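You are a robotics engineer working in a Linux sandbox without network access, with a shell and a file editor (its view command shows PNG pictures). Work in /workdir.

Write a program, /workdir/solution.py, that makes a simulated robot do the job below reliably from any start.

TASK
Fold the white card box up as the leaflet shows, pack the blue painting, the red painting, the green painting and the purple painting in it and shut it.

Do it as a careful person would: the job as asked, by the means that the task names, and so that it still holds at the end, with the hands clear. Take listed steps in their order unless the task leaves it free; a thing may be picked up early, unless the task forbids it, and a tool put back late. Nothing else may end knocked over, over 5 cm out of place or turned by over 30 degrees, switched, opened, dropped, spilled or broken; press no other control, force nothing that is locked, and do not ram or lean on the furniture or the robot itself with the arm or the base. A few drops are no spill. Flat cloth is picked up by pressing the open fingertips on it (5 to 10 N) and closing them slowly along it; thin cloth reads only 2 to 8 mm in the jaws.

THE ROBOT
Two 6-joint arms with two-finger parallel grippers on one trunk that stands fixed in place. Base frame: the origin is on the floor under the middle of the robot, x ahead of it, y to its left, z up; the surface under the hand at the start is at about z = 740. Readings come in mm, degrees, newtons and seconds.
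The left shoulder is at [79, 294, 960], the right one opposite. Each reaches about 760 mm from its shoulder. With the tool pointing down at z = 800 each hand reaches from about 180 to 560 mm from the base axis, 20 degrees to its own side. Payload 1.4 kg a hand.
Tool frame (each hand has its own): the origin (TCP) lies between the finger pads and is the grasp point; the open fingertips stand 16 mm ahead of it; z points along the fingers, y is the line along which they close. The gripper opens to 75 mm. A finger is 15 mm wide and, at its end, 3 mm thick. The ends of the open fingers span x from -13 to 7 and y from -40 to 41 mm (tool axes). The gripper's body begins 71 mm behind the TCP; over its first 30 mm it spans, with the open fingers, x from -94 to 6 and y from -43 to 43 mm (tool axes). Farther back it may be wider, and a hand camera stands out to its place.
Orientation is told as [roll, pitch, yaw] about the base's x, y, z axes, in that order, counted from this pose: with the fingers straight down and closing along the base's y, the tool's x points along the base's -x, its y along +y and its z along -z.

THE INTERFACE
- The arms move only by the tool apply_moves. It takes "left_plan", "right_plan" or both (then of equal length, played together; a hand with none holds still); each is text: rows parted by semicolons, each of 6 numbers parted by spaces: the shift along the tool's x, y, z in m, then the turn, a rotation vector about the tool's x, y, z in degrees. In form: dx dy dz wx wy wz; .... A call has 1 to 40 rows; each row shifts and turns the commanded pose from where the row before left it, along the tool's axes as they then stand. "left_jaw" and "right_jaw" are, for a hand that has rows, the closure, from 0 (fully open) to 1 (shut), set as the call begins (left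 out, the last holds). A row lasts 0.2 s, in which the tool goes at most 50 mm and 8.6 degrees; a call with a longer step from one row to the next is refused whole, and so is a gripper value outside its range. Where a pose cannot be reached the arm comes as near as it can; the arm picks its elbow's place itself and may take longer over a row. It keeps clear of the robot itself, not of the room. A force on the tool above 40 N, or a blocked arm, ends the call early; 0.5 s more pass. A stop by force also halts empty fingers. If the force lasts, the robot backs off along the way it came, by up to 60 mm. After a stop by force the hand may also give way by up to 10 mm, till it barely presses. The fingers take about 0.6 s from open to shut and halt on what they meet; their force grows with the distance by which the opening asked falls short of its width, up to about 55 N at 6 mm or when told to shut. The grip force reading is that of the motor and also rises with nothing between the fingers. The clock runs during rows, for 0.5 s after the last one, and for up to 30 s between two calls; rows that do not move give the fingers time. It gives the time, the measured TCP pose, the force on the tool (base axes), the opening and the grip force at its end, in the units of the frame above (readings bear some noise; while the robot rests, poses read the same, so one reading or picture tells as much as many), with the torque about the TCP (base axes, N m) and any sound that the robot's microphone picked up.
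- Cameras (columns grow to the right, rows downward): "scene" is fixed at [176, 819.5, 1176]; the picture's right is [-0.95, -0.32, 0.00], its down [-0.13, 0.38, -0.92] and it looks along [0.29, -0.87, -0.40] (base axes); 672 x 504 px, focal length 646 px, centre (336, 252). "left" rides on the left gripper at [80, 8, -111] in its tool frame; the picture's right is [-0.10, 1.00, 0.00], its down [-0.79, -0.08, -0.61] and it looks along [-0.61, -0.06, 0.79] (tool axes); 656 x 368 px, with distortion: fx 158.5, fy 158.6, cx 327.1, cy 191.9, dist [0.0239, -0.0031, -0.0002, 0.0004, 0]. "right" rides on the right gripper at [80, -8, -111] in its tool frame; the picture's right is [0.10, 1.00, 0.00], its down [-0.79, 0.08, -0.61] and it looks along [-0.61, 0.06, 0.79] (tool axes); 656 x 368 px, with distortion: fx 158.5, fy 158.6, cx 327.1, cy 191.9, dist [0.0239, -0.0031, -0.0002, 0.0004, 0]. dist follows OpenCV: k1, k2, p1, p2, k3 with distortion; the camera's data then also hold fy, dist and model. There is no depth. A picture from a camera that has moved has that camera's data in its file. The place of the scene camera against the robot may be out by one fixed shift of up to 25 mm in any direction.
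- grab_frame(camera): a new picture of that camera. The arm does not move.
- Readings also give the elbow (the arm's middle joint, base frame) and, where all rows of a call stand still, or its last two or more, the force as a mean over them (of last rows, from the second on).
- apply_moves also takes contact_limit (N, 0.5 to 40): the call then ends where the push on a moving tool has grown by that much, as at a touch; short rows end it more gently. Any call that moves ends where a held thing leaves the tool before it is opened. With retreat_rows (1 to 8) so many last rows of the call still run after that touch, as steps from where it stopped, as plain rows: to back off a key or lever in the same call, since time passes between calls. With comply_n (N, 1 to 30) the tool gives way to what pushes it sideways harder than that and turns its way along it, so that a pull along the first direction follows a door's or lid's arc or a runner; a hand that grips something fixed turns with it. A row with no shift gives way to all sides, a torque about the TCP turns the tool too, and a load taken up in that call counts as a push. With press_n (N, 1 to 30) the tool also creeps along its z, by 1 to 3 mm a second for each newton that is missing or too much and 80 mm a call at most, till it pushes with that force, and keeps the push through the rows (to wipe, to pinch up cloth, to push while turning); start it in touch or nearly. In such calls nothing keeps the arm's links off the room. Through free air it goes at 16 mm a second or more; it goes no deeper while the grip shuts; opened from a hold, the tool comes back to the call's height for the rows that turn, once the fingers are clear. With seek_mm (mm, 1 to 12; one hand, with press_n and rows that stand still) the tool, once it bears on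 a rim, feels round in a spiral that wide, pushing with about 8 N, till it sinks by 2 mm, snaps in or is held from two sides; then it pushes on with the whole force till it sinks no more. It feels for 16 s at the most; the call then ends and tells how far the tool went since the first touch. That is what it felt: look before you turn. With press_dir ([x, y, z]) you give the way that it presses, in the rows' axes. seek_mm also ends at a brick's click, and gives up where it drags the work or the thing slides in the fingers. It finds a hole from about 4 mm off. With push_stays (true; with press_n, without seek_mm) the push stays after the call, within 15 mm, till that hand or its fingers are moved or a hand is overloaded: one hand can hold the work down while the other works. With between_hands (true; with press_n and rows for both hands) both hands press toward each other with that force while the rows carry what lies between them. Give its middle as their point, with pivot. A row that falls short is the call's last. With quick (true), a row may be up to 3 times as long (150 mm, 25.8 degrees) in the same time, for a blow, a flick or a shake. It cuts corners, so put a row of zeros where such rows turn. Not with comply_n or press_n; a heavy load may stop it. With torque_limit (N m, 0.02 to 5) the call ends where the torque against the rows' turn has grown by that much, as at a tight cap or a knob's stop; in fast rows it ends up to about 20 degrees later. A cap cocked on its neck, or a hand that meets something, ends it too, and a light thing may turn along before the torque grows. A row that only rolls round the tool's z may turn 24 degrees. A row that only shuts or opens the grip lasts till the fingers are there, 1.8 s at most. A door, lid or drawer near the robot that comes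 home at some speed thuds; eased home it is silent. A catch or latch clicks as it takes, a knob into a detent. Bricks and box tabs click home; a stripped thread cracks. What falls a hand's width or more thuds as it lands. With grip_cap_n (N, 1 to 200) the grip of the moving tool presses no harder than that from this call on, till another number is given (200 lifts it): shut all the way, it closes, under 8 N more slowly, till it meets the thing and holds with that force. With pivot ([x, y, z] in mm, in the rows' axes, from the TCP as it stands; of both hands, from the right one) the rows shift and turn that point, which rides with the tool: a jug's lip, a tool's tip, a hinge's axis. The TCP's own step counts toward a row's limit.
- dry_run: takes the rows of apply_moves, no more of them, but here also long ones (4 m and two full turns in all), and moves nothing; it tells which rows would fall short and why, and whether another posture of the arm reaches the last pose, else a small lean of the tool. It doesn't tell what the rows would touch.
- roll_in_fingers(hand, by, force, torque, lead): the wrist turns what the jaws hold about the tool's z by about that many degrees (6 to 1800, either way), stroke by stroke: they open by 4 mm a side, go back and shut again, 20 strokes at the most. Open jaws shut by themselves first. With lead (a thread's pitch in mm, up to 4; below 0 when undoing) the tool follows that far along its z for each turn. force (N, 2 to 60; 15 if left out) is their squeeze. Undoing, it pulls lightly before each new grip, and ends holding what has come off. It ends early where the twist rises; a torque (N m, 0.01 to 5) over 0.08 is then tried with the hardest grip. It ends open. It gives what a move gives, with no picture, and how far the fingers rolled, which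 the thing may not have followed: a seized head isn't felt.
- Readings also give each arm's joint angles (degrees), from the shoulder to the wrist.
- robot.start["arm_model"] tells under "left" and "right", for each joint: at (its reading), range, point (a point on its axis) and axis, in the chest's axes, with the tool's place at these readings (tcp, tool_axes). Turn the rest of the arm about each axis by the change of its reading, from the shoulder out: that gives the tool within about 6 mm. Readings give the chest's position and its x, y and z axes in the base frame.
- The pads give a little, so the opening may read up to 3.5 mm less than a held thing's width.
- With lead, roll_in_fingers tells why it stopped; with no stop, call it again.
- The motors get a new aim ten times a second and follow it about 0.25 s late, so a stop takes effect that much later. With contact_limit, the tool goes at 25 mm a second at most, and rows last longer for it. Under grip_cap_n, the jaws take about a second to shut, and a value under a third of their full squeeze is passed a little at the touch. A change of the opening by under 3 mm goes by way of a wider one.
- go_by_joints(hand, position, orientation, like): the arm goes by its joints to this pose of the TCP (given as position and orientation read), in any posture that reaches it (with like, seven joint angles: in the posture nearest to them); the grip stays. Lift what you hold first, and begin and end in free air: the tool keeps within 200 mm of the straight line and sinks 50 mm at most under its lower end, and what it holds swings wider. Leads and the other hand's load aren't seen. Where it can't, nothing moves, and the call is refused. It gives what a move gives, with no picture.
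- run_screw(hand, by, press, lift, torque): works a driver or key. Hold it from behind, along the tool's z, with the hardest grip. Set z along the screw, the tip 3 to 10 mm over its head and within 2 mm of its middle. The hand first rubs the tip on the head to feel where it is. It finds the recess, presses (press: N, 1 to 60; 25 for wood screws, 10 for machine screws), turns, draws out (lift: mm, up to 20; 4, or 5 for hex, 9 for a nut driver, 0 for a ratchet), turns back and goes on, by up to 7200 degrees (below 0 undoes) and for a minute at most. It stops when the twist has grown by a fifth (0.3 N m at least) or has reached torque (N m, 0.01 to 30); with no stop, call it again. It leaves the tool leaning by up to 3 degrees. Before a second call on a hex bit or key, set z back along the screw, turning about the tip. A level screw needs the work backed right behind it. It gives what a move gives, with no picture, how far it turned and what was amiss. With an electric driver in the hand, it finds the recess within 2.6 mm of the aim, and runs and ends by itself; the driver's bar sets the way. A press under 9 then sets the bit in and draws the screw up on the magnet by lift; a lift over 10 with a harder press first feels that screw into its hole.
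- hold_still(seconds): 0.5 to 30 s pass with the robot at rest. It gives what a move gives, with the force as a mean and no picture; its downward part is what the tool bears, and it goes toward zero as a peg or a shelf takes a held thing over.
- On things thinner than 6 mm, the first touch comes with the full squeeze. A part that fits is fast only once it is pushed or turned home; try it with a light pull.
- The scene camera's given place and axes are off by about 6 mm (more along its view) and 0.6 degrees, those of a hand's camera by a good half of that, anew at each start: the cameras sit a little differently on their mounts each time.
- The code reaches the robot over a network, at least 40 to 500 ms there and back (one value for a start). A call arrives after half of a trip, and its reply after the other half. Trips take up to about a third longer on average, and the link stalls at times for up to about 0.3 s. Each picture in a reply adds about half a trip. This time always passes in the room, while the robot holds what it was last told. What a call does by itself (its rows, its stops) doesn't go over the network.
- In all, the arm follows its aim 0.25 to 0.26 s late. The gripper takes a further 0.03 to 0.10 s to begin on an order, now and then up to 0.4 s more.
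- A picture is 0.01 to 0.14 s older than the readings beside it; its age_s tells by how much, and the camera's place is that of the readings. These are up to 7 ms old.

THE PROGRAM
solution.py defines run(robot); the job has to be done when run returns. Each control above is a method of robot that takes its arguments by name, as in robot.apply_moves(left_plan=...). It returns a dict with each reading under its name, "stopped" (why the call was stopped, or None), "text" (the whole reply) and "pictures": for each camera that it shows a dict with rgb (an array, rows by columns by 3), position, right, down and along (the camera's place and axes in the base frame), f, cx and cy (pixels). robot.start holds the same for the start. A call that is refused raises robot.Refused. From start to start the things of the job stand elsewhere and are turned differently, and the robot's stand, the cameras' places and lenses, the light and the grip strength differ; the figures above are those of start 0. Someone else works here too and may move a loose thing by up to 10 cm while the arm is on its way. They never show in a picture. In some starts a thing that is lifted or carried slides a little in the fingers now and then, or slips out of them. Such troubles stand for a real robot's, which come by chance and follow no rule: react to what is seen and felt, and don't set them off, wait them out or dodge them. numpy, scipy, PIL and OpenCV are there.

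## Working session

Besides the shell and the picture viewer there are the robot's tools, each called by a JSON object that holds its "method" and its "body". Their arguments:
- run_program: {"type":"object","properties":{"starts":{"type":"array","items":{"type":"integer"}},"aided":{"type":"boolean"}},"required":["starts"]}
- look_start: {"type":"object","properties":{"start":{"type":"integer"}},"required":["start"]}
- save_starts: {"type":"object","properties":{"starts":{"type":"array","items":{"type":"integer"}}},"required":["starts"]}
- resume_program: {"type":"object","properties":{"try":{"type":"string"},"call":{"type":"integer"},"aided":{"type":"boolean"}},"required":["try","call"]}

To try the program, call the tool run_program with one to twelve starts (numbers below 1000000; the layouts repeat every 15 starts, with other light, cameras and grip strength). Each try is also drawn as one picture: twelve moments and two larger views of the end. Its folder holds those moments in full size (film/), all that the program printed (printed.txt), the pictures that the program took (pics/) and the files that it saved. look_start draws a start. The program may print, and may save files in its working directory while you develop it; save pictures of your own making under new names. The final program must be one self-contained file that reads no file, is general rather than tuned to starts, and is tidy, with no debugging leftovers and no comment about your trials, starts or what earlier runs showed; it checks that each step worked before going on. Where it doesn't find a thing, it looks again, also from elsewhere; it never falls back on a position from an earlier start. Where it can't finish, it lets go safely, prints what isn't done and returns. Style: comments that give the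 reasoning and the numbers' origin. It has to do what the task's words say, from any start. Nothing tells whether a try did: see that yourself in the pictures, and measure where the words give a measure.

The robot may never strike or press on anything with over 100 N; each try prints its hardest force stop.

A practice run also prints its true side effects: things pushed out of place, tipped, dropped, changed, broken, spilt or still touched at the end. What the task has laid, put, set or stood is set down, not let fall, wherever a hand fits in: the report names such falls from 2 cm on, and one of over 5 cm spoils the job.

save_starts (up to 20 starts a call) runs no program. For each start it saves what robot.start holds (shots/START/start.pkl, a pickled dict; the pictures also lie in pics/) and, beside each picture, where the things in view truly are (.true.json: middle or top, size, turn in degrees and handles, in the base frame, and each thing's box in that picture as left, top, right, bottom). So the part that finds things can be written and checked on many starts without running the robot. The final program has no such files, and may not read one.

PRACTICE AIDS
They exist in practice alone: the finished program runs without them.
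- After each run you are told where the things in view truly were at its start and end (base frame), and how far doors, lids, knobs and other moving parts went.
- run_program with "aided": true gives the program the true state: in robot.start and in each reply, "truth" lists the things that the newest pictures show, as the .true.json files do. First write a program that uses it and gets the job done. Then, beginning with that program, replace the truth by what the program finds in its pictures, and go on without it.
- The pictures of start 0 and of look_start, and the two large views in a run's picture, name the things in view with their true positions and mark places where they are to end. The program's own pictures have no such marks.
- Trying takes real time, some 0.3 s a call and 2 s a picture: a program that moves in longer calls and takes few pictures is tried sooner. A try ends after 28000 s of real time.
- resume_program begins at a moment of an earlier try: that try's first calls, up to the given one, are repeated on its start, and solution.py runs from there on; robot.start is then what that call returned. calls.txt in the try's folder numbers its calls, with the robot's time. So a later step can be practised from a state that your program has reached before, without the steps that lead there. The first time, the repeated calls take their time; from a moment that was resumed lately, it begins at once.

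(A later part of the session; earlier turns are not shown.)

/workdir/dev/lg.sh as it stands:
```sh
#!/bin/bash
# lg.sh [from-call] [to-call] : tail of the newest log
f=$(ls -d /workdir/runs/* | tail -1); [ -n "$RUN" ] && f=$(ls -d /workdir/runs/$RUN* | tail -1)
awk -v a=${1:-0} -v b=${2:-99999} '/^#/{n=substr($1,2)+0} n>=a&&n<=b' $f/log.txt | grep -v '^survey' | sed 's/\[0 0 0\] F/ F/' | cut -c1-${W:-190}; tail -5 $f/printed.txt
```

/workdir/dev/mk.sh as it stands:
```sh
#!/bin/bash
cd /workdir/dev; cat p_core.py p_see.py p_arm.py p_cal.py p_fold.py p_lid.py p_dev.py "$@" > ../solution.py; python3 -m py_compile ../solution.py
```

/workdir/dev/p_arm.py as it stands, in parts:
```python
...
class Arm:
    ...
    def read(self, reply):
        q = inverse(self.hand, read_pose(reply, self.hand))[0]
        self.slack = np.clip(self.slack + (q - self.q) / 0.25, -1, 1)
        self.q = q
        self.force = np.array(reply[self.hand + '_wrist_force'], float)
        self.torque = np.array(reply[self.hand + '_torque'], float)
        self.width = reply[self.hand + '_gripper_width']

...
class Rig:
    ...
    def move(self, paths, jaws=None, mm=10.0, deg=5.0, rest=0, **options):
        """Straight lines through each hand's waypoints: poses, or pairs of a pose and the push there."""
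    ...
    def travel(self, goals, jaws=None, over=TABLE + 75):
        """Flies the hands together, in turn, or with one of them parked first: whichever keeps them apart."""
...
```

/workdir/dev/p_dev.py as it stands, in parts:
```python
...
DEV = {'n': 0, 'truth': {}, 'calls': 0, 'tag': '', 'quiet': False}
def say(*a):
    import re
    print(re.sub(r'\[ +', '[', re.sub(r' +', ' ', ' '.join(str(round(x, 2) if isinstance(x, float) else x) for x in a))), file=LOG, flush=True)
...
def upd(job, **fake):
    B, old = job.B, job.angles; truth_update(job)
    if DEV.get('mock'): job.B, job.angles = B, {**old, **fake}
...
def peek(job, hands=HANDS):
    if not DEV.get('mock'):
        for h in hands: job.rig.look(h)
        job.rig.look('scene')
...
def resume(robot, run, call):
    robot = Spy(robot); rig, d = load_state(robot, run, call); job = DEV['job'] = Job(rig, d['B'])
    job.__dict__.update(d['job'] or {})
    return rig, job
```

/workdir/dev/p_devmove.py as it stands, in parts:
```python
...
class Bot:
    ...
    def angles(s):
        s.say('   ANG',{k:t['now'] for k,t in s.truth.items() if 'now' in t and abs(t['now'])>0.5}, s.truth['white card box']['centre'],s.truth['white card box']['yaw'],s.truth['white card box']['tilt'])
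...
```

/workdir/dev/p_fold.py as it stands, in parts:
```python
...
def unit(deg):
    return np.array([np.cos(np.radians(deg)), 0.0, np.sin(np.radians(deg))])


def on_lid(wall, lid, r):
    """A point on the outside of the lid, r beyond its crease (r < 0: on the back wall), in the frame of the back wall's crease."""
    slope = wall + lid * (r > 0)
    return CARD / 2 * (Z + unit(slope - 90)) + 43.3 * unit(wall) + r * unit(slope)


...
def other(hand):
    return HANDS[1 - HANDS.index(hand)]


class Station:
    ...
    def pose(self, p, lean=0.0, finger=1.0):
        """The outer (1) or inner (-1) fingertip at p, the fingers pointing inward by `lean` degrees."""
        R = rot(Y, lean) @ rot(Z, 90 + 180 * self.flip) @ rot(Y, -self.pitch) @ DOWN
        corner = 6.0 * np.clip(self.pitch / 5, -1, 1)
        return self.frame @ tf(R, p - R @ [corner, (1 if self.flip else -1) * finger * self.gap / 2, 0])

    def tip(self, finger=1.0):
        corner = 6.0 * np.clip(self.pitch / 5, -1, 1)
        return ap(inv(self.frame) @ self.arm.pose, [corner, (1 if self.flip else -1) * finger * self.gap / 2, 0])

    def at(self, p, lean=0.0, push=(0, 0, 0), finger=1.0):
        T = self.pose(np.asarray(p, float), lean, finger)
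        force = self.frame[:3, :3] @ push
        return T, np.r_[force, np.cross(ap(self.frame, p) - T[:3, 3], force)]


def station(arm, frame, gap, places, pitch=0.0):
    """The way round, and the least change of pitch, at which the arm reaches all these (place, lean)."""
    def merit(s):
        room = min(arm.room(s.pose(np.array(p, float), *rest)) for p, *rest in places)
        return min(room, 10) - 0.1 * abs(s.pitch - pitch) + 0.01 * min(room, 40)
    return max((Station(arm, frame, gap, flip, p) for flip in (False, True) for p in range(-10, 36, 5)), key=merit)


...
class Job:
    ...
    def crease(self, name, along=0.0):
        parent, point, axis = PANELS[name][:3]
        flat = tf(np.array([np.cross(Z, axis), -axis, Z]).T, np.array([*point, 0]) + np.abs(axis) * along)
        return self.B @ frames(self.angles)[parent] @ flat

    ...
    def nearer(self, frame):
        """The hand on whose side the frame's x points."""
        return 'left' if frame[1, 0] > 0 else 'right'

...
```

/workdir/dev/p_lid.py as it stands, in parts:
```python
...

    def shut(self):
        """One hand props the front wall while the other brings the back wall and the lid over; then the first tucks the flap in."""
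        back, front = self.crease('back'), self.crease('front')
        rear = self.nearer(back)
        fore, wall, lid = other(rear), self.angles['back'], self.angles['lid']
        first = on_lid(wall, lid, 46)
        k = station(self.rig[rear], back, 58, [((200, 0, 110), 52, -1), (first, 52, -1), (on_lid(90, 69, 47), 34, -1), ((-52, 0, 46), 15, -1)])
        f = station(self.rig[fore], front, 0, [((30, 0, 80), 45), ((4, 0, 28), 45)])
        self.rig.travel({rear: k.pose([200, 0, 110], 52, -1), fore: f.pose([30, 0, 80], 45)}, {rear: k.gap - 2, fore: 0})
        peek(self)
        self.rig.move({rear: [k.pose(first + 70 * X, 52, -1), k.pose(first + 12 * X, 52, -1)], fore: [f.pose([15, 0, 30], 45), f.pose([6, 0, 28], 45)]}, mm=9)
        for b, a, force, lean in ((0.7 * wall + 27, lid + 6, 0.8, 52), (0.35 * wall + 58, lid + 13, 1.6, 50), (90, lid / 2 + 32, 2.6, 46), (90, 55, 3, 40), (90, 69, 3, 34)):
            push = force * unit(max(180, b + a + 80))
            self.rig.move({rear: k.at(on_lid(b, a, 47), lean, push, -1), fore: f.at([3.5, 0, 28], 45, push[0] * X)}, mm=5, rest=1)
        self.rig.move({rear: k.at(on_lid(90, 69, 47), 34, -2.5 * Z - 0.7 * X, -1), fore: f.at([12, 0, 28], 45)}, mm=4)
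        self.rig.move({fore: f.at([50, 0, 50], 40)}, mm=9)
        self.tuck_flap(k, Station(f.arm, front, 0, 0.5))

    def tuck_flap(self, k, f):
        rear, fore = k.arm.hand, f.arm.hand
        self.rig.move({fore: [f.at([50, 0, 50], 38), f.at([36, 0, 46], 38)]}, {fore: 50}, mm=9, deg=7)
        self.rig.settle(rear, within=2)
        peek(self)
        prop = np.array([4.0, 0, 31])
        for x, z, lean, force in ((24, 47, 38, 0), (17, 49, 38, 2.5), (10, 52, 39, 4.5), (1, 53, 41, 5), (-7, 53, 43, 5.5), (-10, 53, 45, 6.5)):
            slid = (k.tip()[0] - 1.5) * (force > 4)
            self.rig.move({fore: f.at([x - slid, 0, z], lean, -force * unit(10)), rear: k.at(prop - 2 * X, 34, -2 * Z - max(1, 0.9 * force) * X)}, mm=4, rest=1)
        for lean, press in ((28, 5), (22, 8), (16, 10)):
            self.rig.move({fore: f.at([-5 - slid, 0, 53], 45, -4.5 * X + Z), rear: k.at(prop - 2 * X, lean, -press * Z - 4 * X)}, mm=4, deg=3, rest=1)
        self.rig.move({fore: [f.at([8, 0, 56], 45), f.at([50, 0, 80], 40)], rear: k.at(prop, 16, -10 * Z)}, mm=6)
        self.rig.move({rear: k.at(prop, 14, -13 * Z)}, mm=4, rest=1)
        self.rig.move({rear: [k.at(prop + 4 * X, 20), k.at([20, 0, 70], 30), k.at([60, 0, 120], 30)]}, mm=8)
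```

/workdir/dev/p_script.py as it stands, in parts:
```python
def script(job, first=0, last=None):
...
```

{"method": "resume_program", "body": {"try": "060_start13", "call": 472, "aided": true}}

```text
start 13: the program crashed; ended at 1085 s after 108 calls; force stops 0; side effects: none; picture: runs/061_start13/film.png
truly, at the start (base frame, mm): white card box middle [405.0, -11.0, 741.0], turned -105.0 degrees; blue painting middle [413.0, 195.0, 748.0], turned -118.0 degrees; white card box inside top [407.0, -11.0, 743.0], turned -105.0 degrees; red painting middle [397.0, -276.0, 748.0], turned 41.0 degrees; green painting middle [638.0, 208.0, 748.0], turned 61.0 degrees; purple painting middle [588.0, -276.0, 748.0], turned 140.0 degrees; white card box left front ear middle [345.0, 122.0, 741.0], turned to -0.0 degrees (shut 90.0, open 0.0); white card box wall top middle [294.0, 19.0, 741.0], turned to -0.0 degrees (shut 90.0, open 0.0); white card box inner wall middle [270.0, 25.0, 741.0], turned to 0.0 degrees (shut 90.0, open 0.0); white card box front wall middle [318.0, 12.0, 741.0], turned to -0.0 degrees (shut 90.0, open 0.0); white card box left side middle [435.0, 98.0, 741.0], turned to 0.0 degrees (shut 90.0, open 0.0); white card box right front ear middle [287.0, -96.0, 741.0], turned to -0.0 degrees (shut 90.0, open 0.0); white card box right side middle [376.0, -120.0, 741.0], turned to 0.0 degrees (shut 90.0, open 0.0); white card box left back ear middle [522.0, 75.0, 741.0], turned to 0.0 degrees (shut 90.0, open 0.0); white card box right back ear middle [463.0, -143.0, 741.0], turned to 0.0 degrees (shut 90.0, open 0.0); white card box back wall middle [493.0, -34.0, 741.0], turned to -0.0 degrees (shut 90.0, open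 0.0)
truly, at the end (base frame, mm): white card box middle [413.0, -88.0, 741.0], turned -1.0 degrees; red painting middle [433.0, -93.0, 751.0], turned 180.0 degrees; green painting middle [367.0, -98.0, 767.0], turned 179.0 degrees; purple painting middle [457.0, -95.0, 767.0], turned 2.0 degrees; white card box wall top middle [411.0, -154.0, 785.0], turned to 78.7 degrees (shut 90.0, open 0.0); white card box lid middle [415.0, 1.0, 839.0], turned to 44.6 degrees (shut 90.0, open 0.0); white card box front wall middle [411.0, -158.0, 763.0], turned to 89.4 degrees (shut 90.0, open 0.0); white card box lid flap middle [414.0, -23.0, 907.0], turned to 69.4 degrees (shut 90.0, open 0.0); white card box left lid wing middle [329.0, -14.0, 840.0], turned to 96.5 degrees (shut 90.0, open 0.0); white card box right lid wing middle [500.0, -17.0, 840.0], turned to 96.9 degrees (shut 90.0, open 0.0); white card box back wall middle [415.0, -6.0, 758.0], turned to 51.5 degrees (shut 90.0, open 0.0); white card box left side middle [321.0, -86.0, 763.0], turned to 88.5 degrees (shut 90.0, open 0.0); white card box right side middle [505.0, -90.0, 763.0], turned to 88.5 degrees (shut 90.0, open 0.0); white card box left back ear middle [347.0, -21.0, 764.0], turned to 88.7 degrees (shut 90.0, open 0.0); white card box right back ear middle [482.0, -23.0, 764.0], turned to 88.6 degrees (shut 90.0, open 0.0); card box leaflet middle [804.0, -26.0, 873.0], turned -90.0 degrees
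truly, parts that move: white card box left front ear turns from 90 (shut) to 0 (open) degrees: -0 at the start, -0 to 89.9 on the way, 89.6 at the end; white card box wall top turns from 90 (shut) to 0 (open) degrees: -0 at the start, -0 to 78.8 on the way, 78.7 at the end; white card box inner wall turns from 90 (shut) to 0 (open) degrees: 0 at the start, 0 to 100.1 on the way, 100.1 at the end; white card box front wall turns from 90 (shut) to 0 (open) degrees: -0 at the start, -0 to 89.5 on the way, 89.4 at the end; white card box left side turns from 90 (shut) to 0 (open) degrees: 0 at the start, 0 to 88.5 on the way, 88.5 at the end; white card box right front ear turns from 90 (shut) to 0 (open) degrees: -0 at the start, -0 to 89.9 on the way, 89.8 at the end; white card box right side turns from 90 (shut) to 0 (open) degrees: 0 at the start, 0 to 88.5 on the way, 88.5 at the end; white card box left back ear turns from 90 (shut) to 0 (open) degrees: 0 at the start, 0 to 90.7 on the way, 88.7 at the end
Traceback (most recent call last):
  File "solution.py", line 1373, in run
    rig,job=resume(robot,60,472); upd(job); script(job,'carryK','carryS'); DEV['brief']=False; script(job,'shut')
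                                                                                               ~~~~~~^^^^^^^^^^^^
  File "solution.py", line 1370, in script
    if k!='inner' or v>10: need(k,v-max(4,v/5) if v>10 else 2)
                           ~~~~^^^^^^^^^^^^^^^^^^^^^^^^^^^^^^^
  File "solution.py", line 1331, in need
    def need(k,v): assert DEV.get('mock') or job.angles[k]>v,(k,job.angles[k])
                          ^^^^^^^^^^^^^^^^^^^^^^^^^^^^^^^^^^
AssertionError: ('back', 51.5)
```

```bash
cd /workdir; dev/lg.sh 472 | cut -c1-170
```

```text
#473 look scene earL=89.7 top=78.7 inner=100.1 front=89.4 sideL=88.4 earR=89.5 sideR=88.5 heelL?=88.8 heelR?=89.5 back?=38.5 wingL?=97.5 lid=17.0 wingR=97.5 flap=47.2 box
#474 carryK r[95 -1 72] e[1 1 2] F[-2 0 0] w36 l[24 526 161] e[0 1 1] F[-1 0 -1] w0 heelR=88.6
#478 carryK r[93 -1 15] e[0 -1 -4] F[2 0 1] w2 box(425 -183 746 y16 t3)
#479 carryK r[17 82 19] e[-2 -2 0] F[4 0 0] w2 back=36.3 box(421 -7 746 y-91 t2)
#480 carryK r[17 83 18] e[-2 -2 -1] F[1 -1 -1] w30 lid=15.9 box(421 -8 741 y-91 t0)
== done carryK 482
grip 45.8
#496 pack l[-39 -4 4] e[1 -4 -1] F[0 -1 0] w60 back=34.8 box(425 -7 741 y-91 t0)
grip 45.5
grip 45.8
grip 46.1
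== done pack 538
#543 carryS r[97 7 23] e[3 1 2] F[1 -1 1] w3 box(426 -12 744 y-92 t1)
#544 carryS r[31 76 24] e[-2 4 3] F[0 0 -2] w3 box(409 -48 743 y-1 t1)
#545 carryS r[29 77 26] e[-1 7 4] F[2 -1 0] w30 box(409 -48 741 y-1 t0)
== done carryS 547
#548 shut l[-3 287 85] e[-3 0 -2] F[-2 -1 0] w56 r[2 -99 80] e[2 0 0] F[1 0 0] w0 
#549 look left 
#550 look right 
#551 look scene 
#552 shut l[-4 167 32] e[-4 0 -5] F[2 0 -1] w56 r[1 -76 30] e[0 0 2] F[-1 0 1] w0 
#553 shut l[-5 129 52] e[-5 0 -5] F[2 1 -1] w56 r[-2 -72 30] e[-2 1 2] F[0 -1 0] w0 back=53.6 lid=17.6
#554 shut l[-6 95 60] e[-6 -2 -6] F[0 2 -2] w56 r[-2 -72 30] e[-2 1 2] F[-1 -2 1] w0 back=76.3 lid=21.6
#555 shut l[-5 64 54] e[-5 3 -7] F[-1 5 2] w56 r[-2 -71 30] e[-2 1 2] F[-2 -2 0] w0 heelL=90.1 heelR=90.1 back=90.6 lid=40.2
#556 shut l[-5 58 48] e[-5 5 -6] F[-1 4 2] w56 r[-2 -71 30] e[-2 1 2] F[-1 -2 1] w0 lid=55.9
#557 shut l[-5 55 47] e[-5 6 0] F[-3 6 6] w56 r[-1 -72 30] e[-1 -1 2] F[0 -1 0] w0 lid=62.6
#558 shut l[-5 55 46] e[-4 7 0] F[0 2 6] w56 r[-1 -81 29] e[-1 0 1] F[0 0 0] w0 
#559 shut r[1 -119 51] e[1 0 2] F[-1 1 1] w0 
#560 shut r[0 -107 47] e[0 0 1] F[-1 -1 0] w50 box(410 -50 741 y-2 t0)
#561 shut l[-4 51 47] e[-4 1 0] F[-3 4 5] w56 box(410 -53 741 y-2 t0)
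#562 shut l[-3 50 47] e[-2 1 0] F[-2 2 3] w56 
#563 shut l[-2 50 46] e[-2 0 0] F[-1 1 3] w56 wingL=96.6 box(411 -55 741 y-3 t0)
#564 shut l[-2 49 45] e[-2 -1 -2] F[1 0 2] w56 lid=66.3
#565 look left 
#566 look right 
#567 look scene 
#568 shut r[1 -96 48] e[2 -3 1] F[-1 -1 1] w50 l[0 45 46] e[0 -2 -1] F[-2 4 2] w56 lid=63.0 flap=50.1 box(413 -59 741 y-3 t0)
#569 shut r[3 -89 49] e[3 -2 1] F[0 -4 -1] w50 l[0 44 48] e[0 -2 1] F[-2 5 3] w56 lid=58.5 flap=69.0 box(414 -61 741 y-2 t0)
#570 shut r[4 -80 53] e[4 1 1] F[1 -4 -1] w50 l[0 41 51] e[0 -6 4] F[-1 5 2] w56 lid=53.2 flap=88.4 box(414 -66 741 y-2 t0)
#571 shut r[5 -74 53] e[5 1 0] F[1 -3 -1] w50 l[1 40 52] e[1 -7 5] F[0 6 4] w56 lid=51.4 flap=97.9
#572 shut r[4 -66 55] e[4 3 2] F[1 -4 1] w50 l[0 39 54] e[0 -8 7] F[0 5 4] w56 lid=48.2 flap=111.0 box(414 -70 741 y-2 t0)
#573 shut r[4 -57 59] e[5 9 6] F[1 -2 0] w50 l[0 32 55] e[0 -15 8] F[1 4 2] w56 lid=45.0 flap=129.2 box(413 -79 741 y-1 t0)
#574 shut r[3 -64 58] e[3 8 6] F[1 -2 -3] w50 l[0 30 57] e[0 -15 12] F[-2 5 7] w56 lid=46.5 flap=122.5
#575 shut r[3 -67 58] e[3 6 5] F[0 -3 -2] w50 l[0 31 59] e[0 -14 17] F[-3 7 12] w56 flap=119.9 box(413 -81 741 y-1 t0)
#576 shut r[3 -71 56] e[3 2 3] F[1 -3 -4] w50 l[0 25 60] e[0 -18 21] F[-3 8 16] w56 lid=47.6 flap=123.9 box(414 -86 741 y-2 t0)
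#577 shut r[3 -119 82] e[3 0 2] F[1 1 0] w50 l[3 31 43] e[4 -13 3] F[1 0 11] w56 heelL=89.1 heelR=89.1 back=85.4 lid=79.1 flap=87.4
#578 shut l[2 30 43] e[1 -16 5] F[-1 3 14] w56 
#579 shut l[1 102 128] e[2 -1 -6] F[0 0 -1] w56 back=51.5 lid=44.6 flap=69.4 box(413 -88 741 y-1 t0)
#580 look scene 
== done shut 580
                           ~~~~^^^^^^^^^^^^^^^^^^^^^^^^^^^^^^^
  File "solution.py", line 1331, in need
    def need(k,v): assert DEV.get('mock') or job.angles[k]>v,(k,job.angles[k])
                          ^^^^^^^^^^^^^^^^^^^^^^^^^^^^^^^^^^
AssertionError: ('back', 51.5)
```

```bash
cd /workdir; ls runs/061_start13/pics | grep png | tail -8; python3 - <<'E'
import pickle,cv2,numpy as np
ims=[pickle.load(open('/workdir/runs/061_start13/snap_%d.pkl'%k,'rb'))['pic']['rgb'][...,::-1] for k in (565,566,567,551)]
S=np.zeros((368+504,1344,3),np.uint8); S[:368,:656]=ims[0]; S[:368,672:1328]=ims[1]; S[368:,:672]=ims[2]; S[368:,672:]=ims[3]
cv2.imwrite('/tmp/a.png',S)
E
```

```text
606_scene.png
608_left.png
609_right.png
610_scene.png
624_left.png
625_right.png
626_scene.png
639_scene.png
```

View /tmp/a.png

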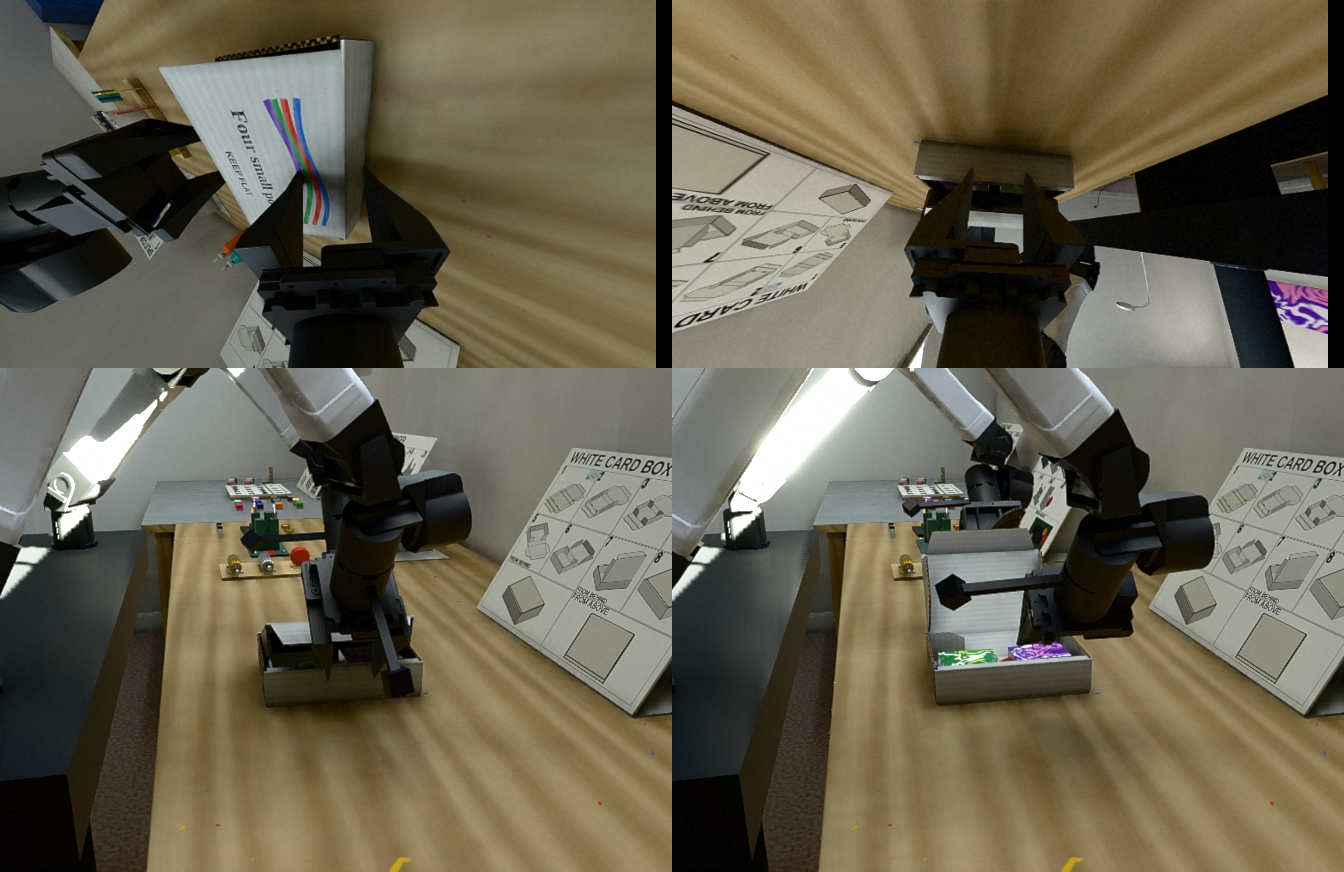

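```bash
cd /workdir/dev; python3 - <<'E'
s=open('p_lid.py').read()
a=s.index("    def shut(self)")
s=s[:a]+'''    def shut(self):
        """One hand props the front wall while the other brings the back wall and the lid over; then the first tucks the flap in."""
        back, front = self.crease('back'), self.crease('front')
        rear = self.nearer(back)
        fore, wall, lid = other(rear), self.angles['back'], self.angles['lid']
        first = on_lid(wall, lid, 52)
        k = station(self.rig[rear], back, 57, [((200, 0, 110), 52, -1), (first, 52, -1), (on_lid(90, 84, 42), 40, -1), (on_lid(90, 90, 42), 30, -1)])
        f = station(self.rig[fore], front, 0, [((30, 0, 80), 45), ((4, 0, 28), 45), ((20, 0, 31), 8)])
        self.rig.travel({rear: k.pose([200, 0, 110], 52, -1), fore: f.pose([30, 0, 80], 45)}, {rear: k.gap - 2, fore: 0})
        peek(self)
        self.rig.move({rear: [k.pose(first + 70 * X, 52, -1), k.pose(first + 12 * X, 52, -1)], fore: [f.pose([15, 0, 25], 45), f.pose([6, 0, 22], 45)]}, mm=9)
        for b, a, r, force, lean in ((0.7 * wall + 27, lid + 6, 52, 0.8, 52), (0.35 * wall + 58, lid + 13, 52, 1.6, 50), (90, lid / 2 + 32, 50, 2.6, 46), (90, 58, 47, 3.5, 44), (90, 73, 44, 4.5, 42), (90, 84, 42, 6, 40)):
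            push = force * unit(max(180, b + a + 80))
            self.rig.move({rear: k.at(on_lid(b, a, r), lean, push, -1), fore: f.at([3.5, 0, 22], 45, push[0] * X)}, mm=5, rest=1)
        self.rig.move({rear: k.at(on_lid(90, 84, 42), 40, -7 * Z, -1), fore: f.at([10, 0, 22], 45)}, mm=4)
        self.rig.move({fore: [f.at([45, 0, 25], 40), f.at([36, 0, 29], 8)]}, mm=9)
        self.tuck_flap(k, f)

    def tuck_flap(self, k, f):
        rear, fore = k.arm.hand, f.arm.hand
        peek(self)
        prop = k.tip()
        say('prop', prop)
        for x, z, lean, force, lift, press in ((22, 30, 8, 0, 0, 7), (17, 30, 8, 1.5, 0, 6), (13, 38, 8, 2.5, 3, 4), (7, 48, 9, 3, 6, 3), (-2, 50, 12, 3.5, 8, 2.5), (-10, 50, 15, 4, 9, 2.5), (-12, 50, 16, 4.5, 9, 2.5)):
            slid = k.tip()[0] - 1.5
            self.rig.move({fore: f.at([x - slid, 0, z], lean, -force * X), rear: k.at(prop, 40 + lift, -press * Z - 0.6 * force * X)}, mm=4, rest=1)
        for lift, press in ((5, 7), (1, 10), (-3, 13)):
            slid = k.tip()[0] - 1.5
            self.rig.move({fore: f.at([-9 - slid, 0, 50], 17, -4 * X + Z), rear: k.at(prop, 40 + lift, -press * Z - 2.5 * X)}, mm=4, deg=3, rest=1)
        self.rig.move({fore: [f.at([8, 0, 56], 17), f.at([50, 0, 80], 17)], rear: k.at(prop, 37, -13 * Z)}, mm=6)
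        self.rig.move({rear: k.at(prop, 34, -15 * Z)}, mm=4, rest=1)
        self.rig.move({rear: [k.at(prop + 3 * X, 40), k.at([20, 0, 60], 40), k.at([60, 0, 120], 30)]}, mm=8)
'''
open('p_lid.py','w').write(s)
E
cat > e34.py <<'E'
def run(robot):
    rig,job=resume(robot,61,547); upd(job); 
    if DEV.get('mock'): job.angles.update(back=36,lid=16)
    script(job,'shut')
E
./mk.sh p_script.py e34.py; python3 mock.py 13 | tail -4; grep -E 'CLOSE|REACH' /tmp/mock/log.txt | tail
```

```text
51 lines
shut           hands  17 table  40 trunk 111 joints  25 reach  25
```

{"method": "resume_program", "body": {"try": "061_start13", "call": 547, "aided": true}}

```text
start 13: the program crashed; ended at 1083 s after 31 calls; force stops 0; side effects: art box lid is still touched; picture: runs/062_start13/film.png
truly, at the start (base frame, mm): white card box middle [405.0, -11.0, 741.0], turned -105.0 degrees; blue painting middle [413.0, 195.0, 748.0], turned -118.0 degrees; white card box inside top [407.0, -11.0, 743.0], turned -105.0 degrees; red painting middle [397.0, -276.0, 748.0], turned 41.0 degrees; green painting middle [638.0, 208.0, 748.0], turned 61.0 degrees; purple painting middle [588.0, -276.0, 748.0], turned 140.0 degrees; white card box left front ear middle [345.0, 122.0, 741.0], turned to -0.0 degrees (shut 90.0, open 0.0); white card box wall top middle [294.0, 19.0, 741.0], turned to -0.0 degrees (shut 90.0, open 0.0); white card box inner wall middle [270.0, 25.0, 741.0], turned to 0.0 degrees (shut 90.0, open 0.0); white card box front wall middle [318.0, 12.0, 741.0], turned to -0.0 degrees (shut 90.0, open 0.0); white card box left side middle [435.0, 98.0, 741.0], turned to 0.0 degrees (shut 90.0, open 0.0); white card box right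 front ear middle [287.0, -96.0, 741.0], turned to -0.0 degrees (shut 90.0, open 0.0); white card box right side middle [376.0, -120.0, 741.0], turned to 0.0 degrees (shut 90.0, open 0.0); white card box left back ear middle [522.0, 75.0, 741.0], turned to 0.0 degrees (shut 90.0, open 0.0); white card box right back ear middle [463.0, -143.0, 741.0], turned to 0.0 degrees (shut 90.0, open 0.0); white card box back wall middle [493.0, -34.0, 741.0], turned to -0.0 degrees (shut 90.0, open 0.0)
truly, at the end (base frame, mm): white card box middle [407.0, -82.0, 741.0], turned -2.0 degrees; blue painting middle [357.0, -82.0, 751.0], turned 180.0 degrees; white card box inside top [407.0, -80.0, 743.0], turned -2.0 degrees; red painting middle [427.0, -81.0, 751.0], turned 180.0 degrees; green painting middle [357.0, -83.0, 767.0], turned 179.0 degrees; purple painting middle [446.0, -80.0, 767.0], turned -2.0 degrees; white card box lid flap middle [410.0, 12.0, 917.0], turned to 37.3 degrees (shut 90.0, open 0.0); white card box wall top middle [405.0, -148.0, 785.0], turned to 78.7 degrees (shut 90.0, open 0.0); white card box lid middle [410.0, 18.0, 839.0], turned to 36.1 degrees (shut 90.0, open 0.0); white card box front wall middle [405.0, -151.0, 763.0], turned to 89.4 degrees (shut 90.0, open 0.0); white card box inner wall middle [405.0, -144.0, 765.0], turned to 100.1 degrees (shut 90.0, open 0.0); white card box left lid wing middle [325.0, 5.0, 842.0], turned to 97.6 degrees (shut 90.0, open 0.0); white card box right lid wing middle [495.0, -1.0, 842.0], turned to 97.4 degrees (shut 90.0, open 0.0); white card box back wall middle [410.0, 1.0, 758.0], turned to 50.8 degrees (shut 90.0, open 0.0); white card box right side middle [499.0, -85.0, 763.0], turned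 to 88.4 degrees (shut 90.0, open 0.0); white card box left side middle [315.0, -79.0, 763.0], turned to 88.5 degrees (shut 90.0, open 0.0)
truly, parts that move: white card box left front ear turns from 90 (shut) to 0 (open) degrees: -0 at the start, -0 to 89.7 on the way, 89.6 at the end; white card box wall top turns from 90 (shut) to 0 (open) degrees: -0 at the start, -0 to 78.7 on the way, 78.7 at the end; white card box inner wall turns from 90 (shut) to 0 (open) degrees: 0 at the start, 0 to 100.1 on the way, 100.1 at the end; white card box front wall turns from 90 (shut) to 0 (open) degrees: -0 at the start, -0 to 89.5 on the way, 89.4 at the end; white card box left side turns from 90 (shut) to 0 (open) degrees: 0 at the start, 0 to 88.5 on the way, 88.5 at the end; white card box right front ear turns from 90 (shut) to 0 (open) degrees: -0 at the start, -0 to -0 on the way, -0 at the end; white card box right side turns from 90 (shut) to 0 (open) degrees: 0 at the start, 0 to 88.5 on the way, 88.4 at the end; white card box left back ear turns from 90 (shut) to 0 (open) degrees: 0 at the start, 0 to 90.3 on the way, 90.1 at the end
Traceback (most recent call last):
  File "solution.py", line 1374, in run
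    script(job,'shut')
    ~~~~~~^^^^^^^^^^^^
  File "solution.py", line 1370, in script
    if k!='inner' or v>10: need(k,v-max(4,v/5) if v>10 else 2)
                           ~~~~^^^^^^^^^^^^^^^^^^^^^^^^^^^^^^^
  File "solution.py", line 1331, in need
    def need(k,v): assert DEV.get('mock') or job.angles[k]>v,(k,job.angles[k])
                          ^^^^^^^^^^^^^^^^^^^^^^^^^^^^^^^^^^
AssertionError: ('back', 50.8)
```

```bash
cd /workdir; dev/lg.sh 553 | cut -c1-170
```

```text
#553 shut l[-3 167 40] e[-4 0 -5] F[1 2 -3] w55 r[1 -76 25] e[0 1 2] F[1 -1 0] w0 
#554 shut l[-6 128 57] e[-6 -1 -6] F[0 0 -1] w54 r[-3 -72 24] e[-3 1 2] F[0 -1 0] w0 back=55.0 lid=18.0
#555 shut l[-6 93 65] e[-6 -2 -6] F[0 1 -1] w54 r[-3 -71 23] e[-2 1 1] F[-2 -1 1] w0 back=77.0 lid=22.1
#556 shut l[-5 60 57] e[-5 2 -7] F[-1 3 1] w54 r[-3 -71 23] e[-3 1 1] F[-1 -2 1] w0 heelL=90.1 heelR=90.1 back=90.6 lid=41.8
#557 shut l[-5 51 47] e[-5 1 -4] F[-1 3 3] w55 r[-3 -71 23] e[-2 1 1] F[-2 -2 0] w0 lid=59.6
#558 shut l[-5 50 45] e[-5 2 5] F[-1 6 8] w55 r[-3 -71 23] e[-2 1 1] F[-1 -2 2] w0 lid=62.5
#559 shut l[-6 49 45] e[-5 0 12] F[-2 6 11] w55 r[-2 -71 24] e[-1 0 2] F[-1 -1 0] w0 
#560 shut l[-5 49 45] e[-4 1 12] F[-1 3 13] w55 r[-1 -80 23] e[-1 -1 1] F[-2 1 1] w0 lid=63.9
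#561 shut r[1 -106 32] e[1 1 3] F[-2 0 1] w0 
#562 look left 
#563 look right 
#564 look scene 
prop [0.8 5.2 25.4]
#565 shut r[2 -91 33] e[2 0 3] F[-2 -1 0] w0 l[-4 49 45] e[0 0 2] F[2 1 8] w55 
#566 shut r[1 -87 32] e[1 0 2] F[-1 -4 0] w0 l[-5 50 46] e[0 1 2] F[0 5 7] w55 lid=62.5 flap=52.4
#567 shut r[1 -83 37] e[1 -1 0] F[1 -4 -1] w0 l[-6 49 46] e[0 1 1] F[-1 4 4] w55 lid=59.5 flap=57.6
#568 shut r[1 -75 48] e[1 2 0] F[0 -4 -2] w0 l[-6 50 49] e[-1 0 3] F[1 3 4] w55 lid=54.3 flap=62.2
#569 shut r[2 -65 51] e[2 3 1] F[2 -3 0] w0 l[-6 51 51] e[-1 1 4] F[1 4 4] w55 lid=50.0 flap=73.7
#570 shut r[2 -55 53] e[2 4 3] F[2 -4 0] w0 l[-6 52 52] e[-1 1 5] F[0 5 4] w55 lid=46.9 flap=83.3
#571 shut r[2 -52 51] e[2 5 1] F[2 -4 -1] w0 l[-6 51 52] e[-1 0 5] F[1 7 5] w55 flap=88.1
#572 shut r[1 -58 50] e[2 2 0] F[0 -3 -2] w0 l[-6 52 52] e[-1 1 6] F[-1 6 9] w55 lid=49.6 flap=76.5
#573 shut r[1 -59 51] e[1 0 1] F[0 -5 -2] w0 l[-6 52 52] e[-1 3 8] F[0 7 13] w55 flap=74.2
#574 shut r[1 -63 50] e[1 -3 0] F[-3 -7 -2] w0 l[-7 51 54] e[-1 4 11] F[0 9 16] w55 lid=51.3 flap=70.0
#575 shut r[-2 -119 78] e[-2 -1 -2] F[1 0 0] w0 l[-4 47 46] e[2 2 3] F[2 3 14] w55 lid=64.1 flap=37.2
#576 shut l[-5 47 46] e[-1 -1 5] F[0 6 17] w55 
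#577 shut l[-6 102 127] e[-5 -1 -6] F[1 -1 -1] w54 back=50.8 lid=36.1 box(407 -82 741 y-2 t0)
#578 look scene 
== done shut 578
                           ~~~~^^^^^^^^^^^^^^^^^^^^^^^^^^^^^^^
  File "solution.py", line 1331, in need
    def need(k,v): assert DEV.get('mock') or job.angles[k]>v,(k,job.angles[k])
                          ^^^^^^^^^^^^^^^^^^^^^^^^^^^^^^^^^^
AssertionError: ('back', 50.8)
```

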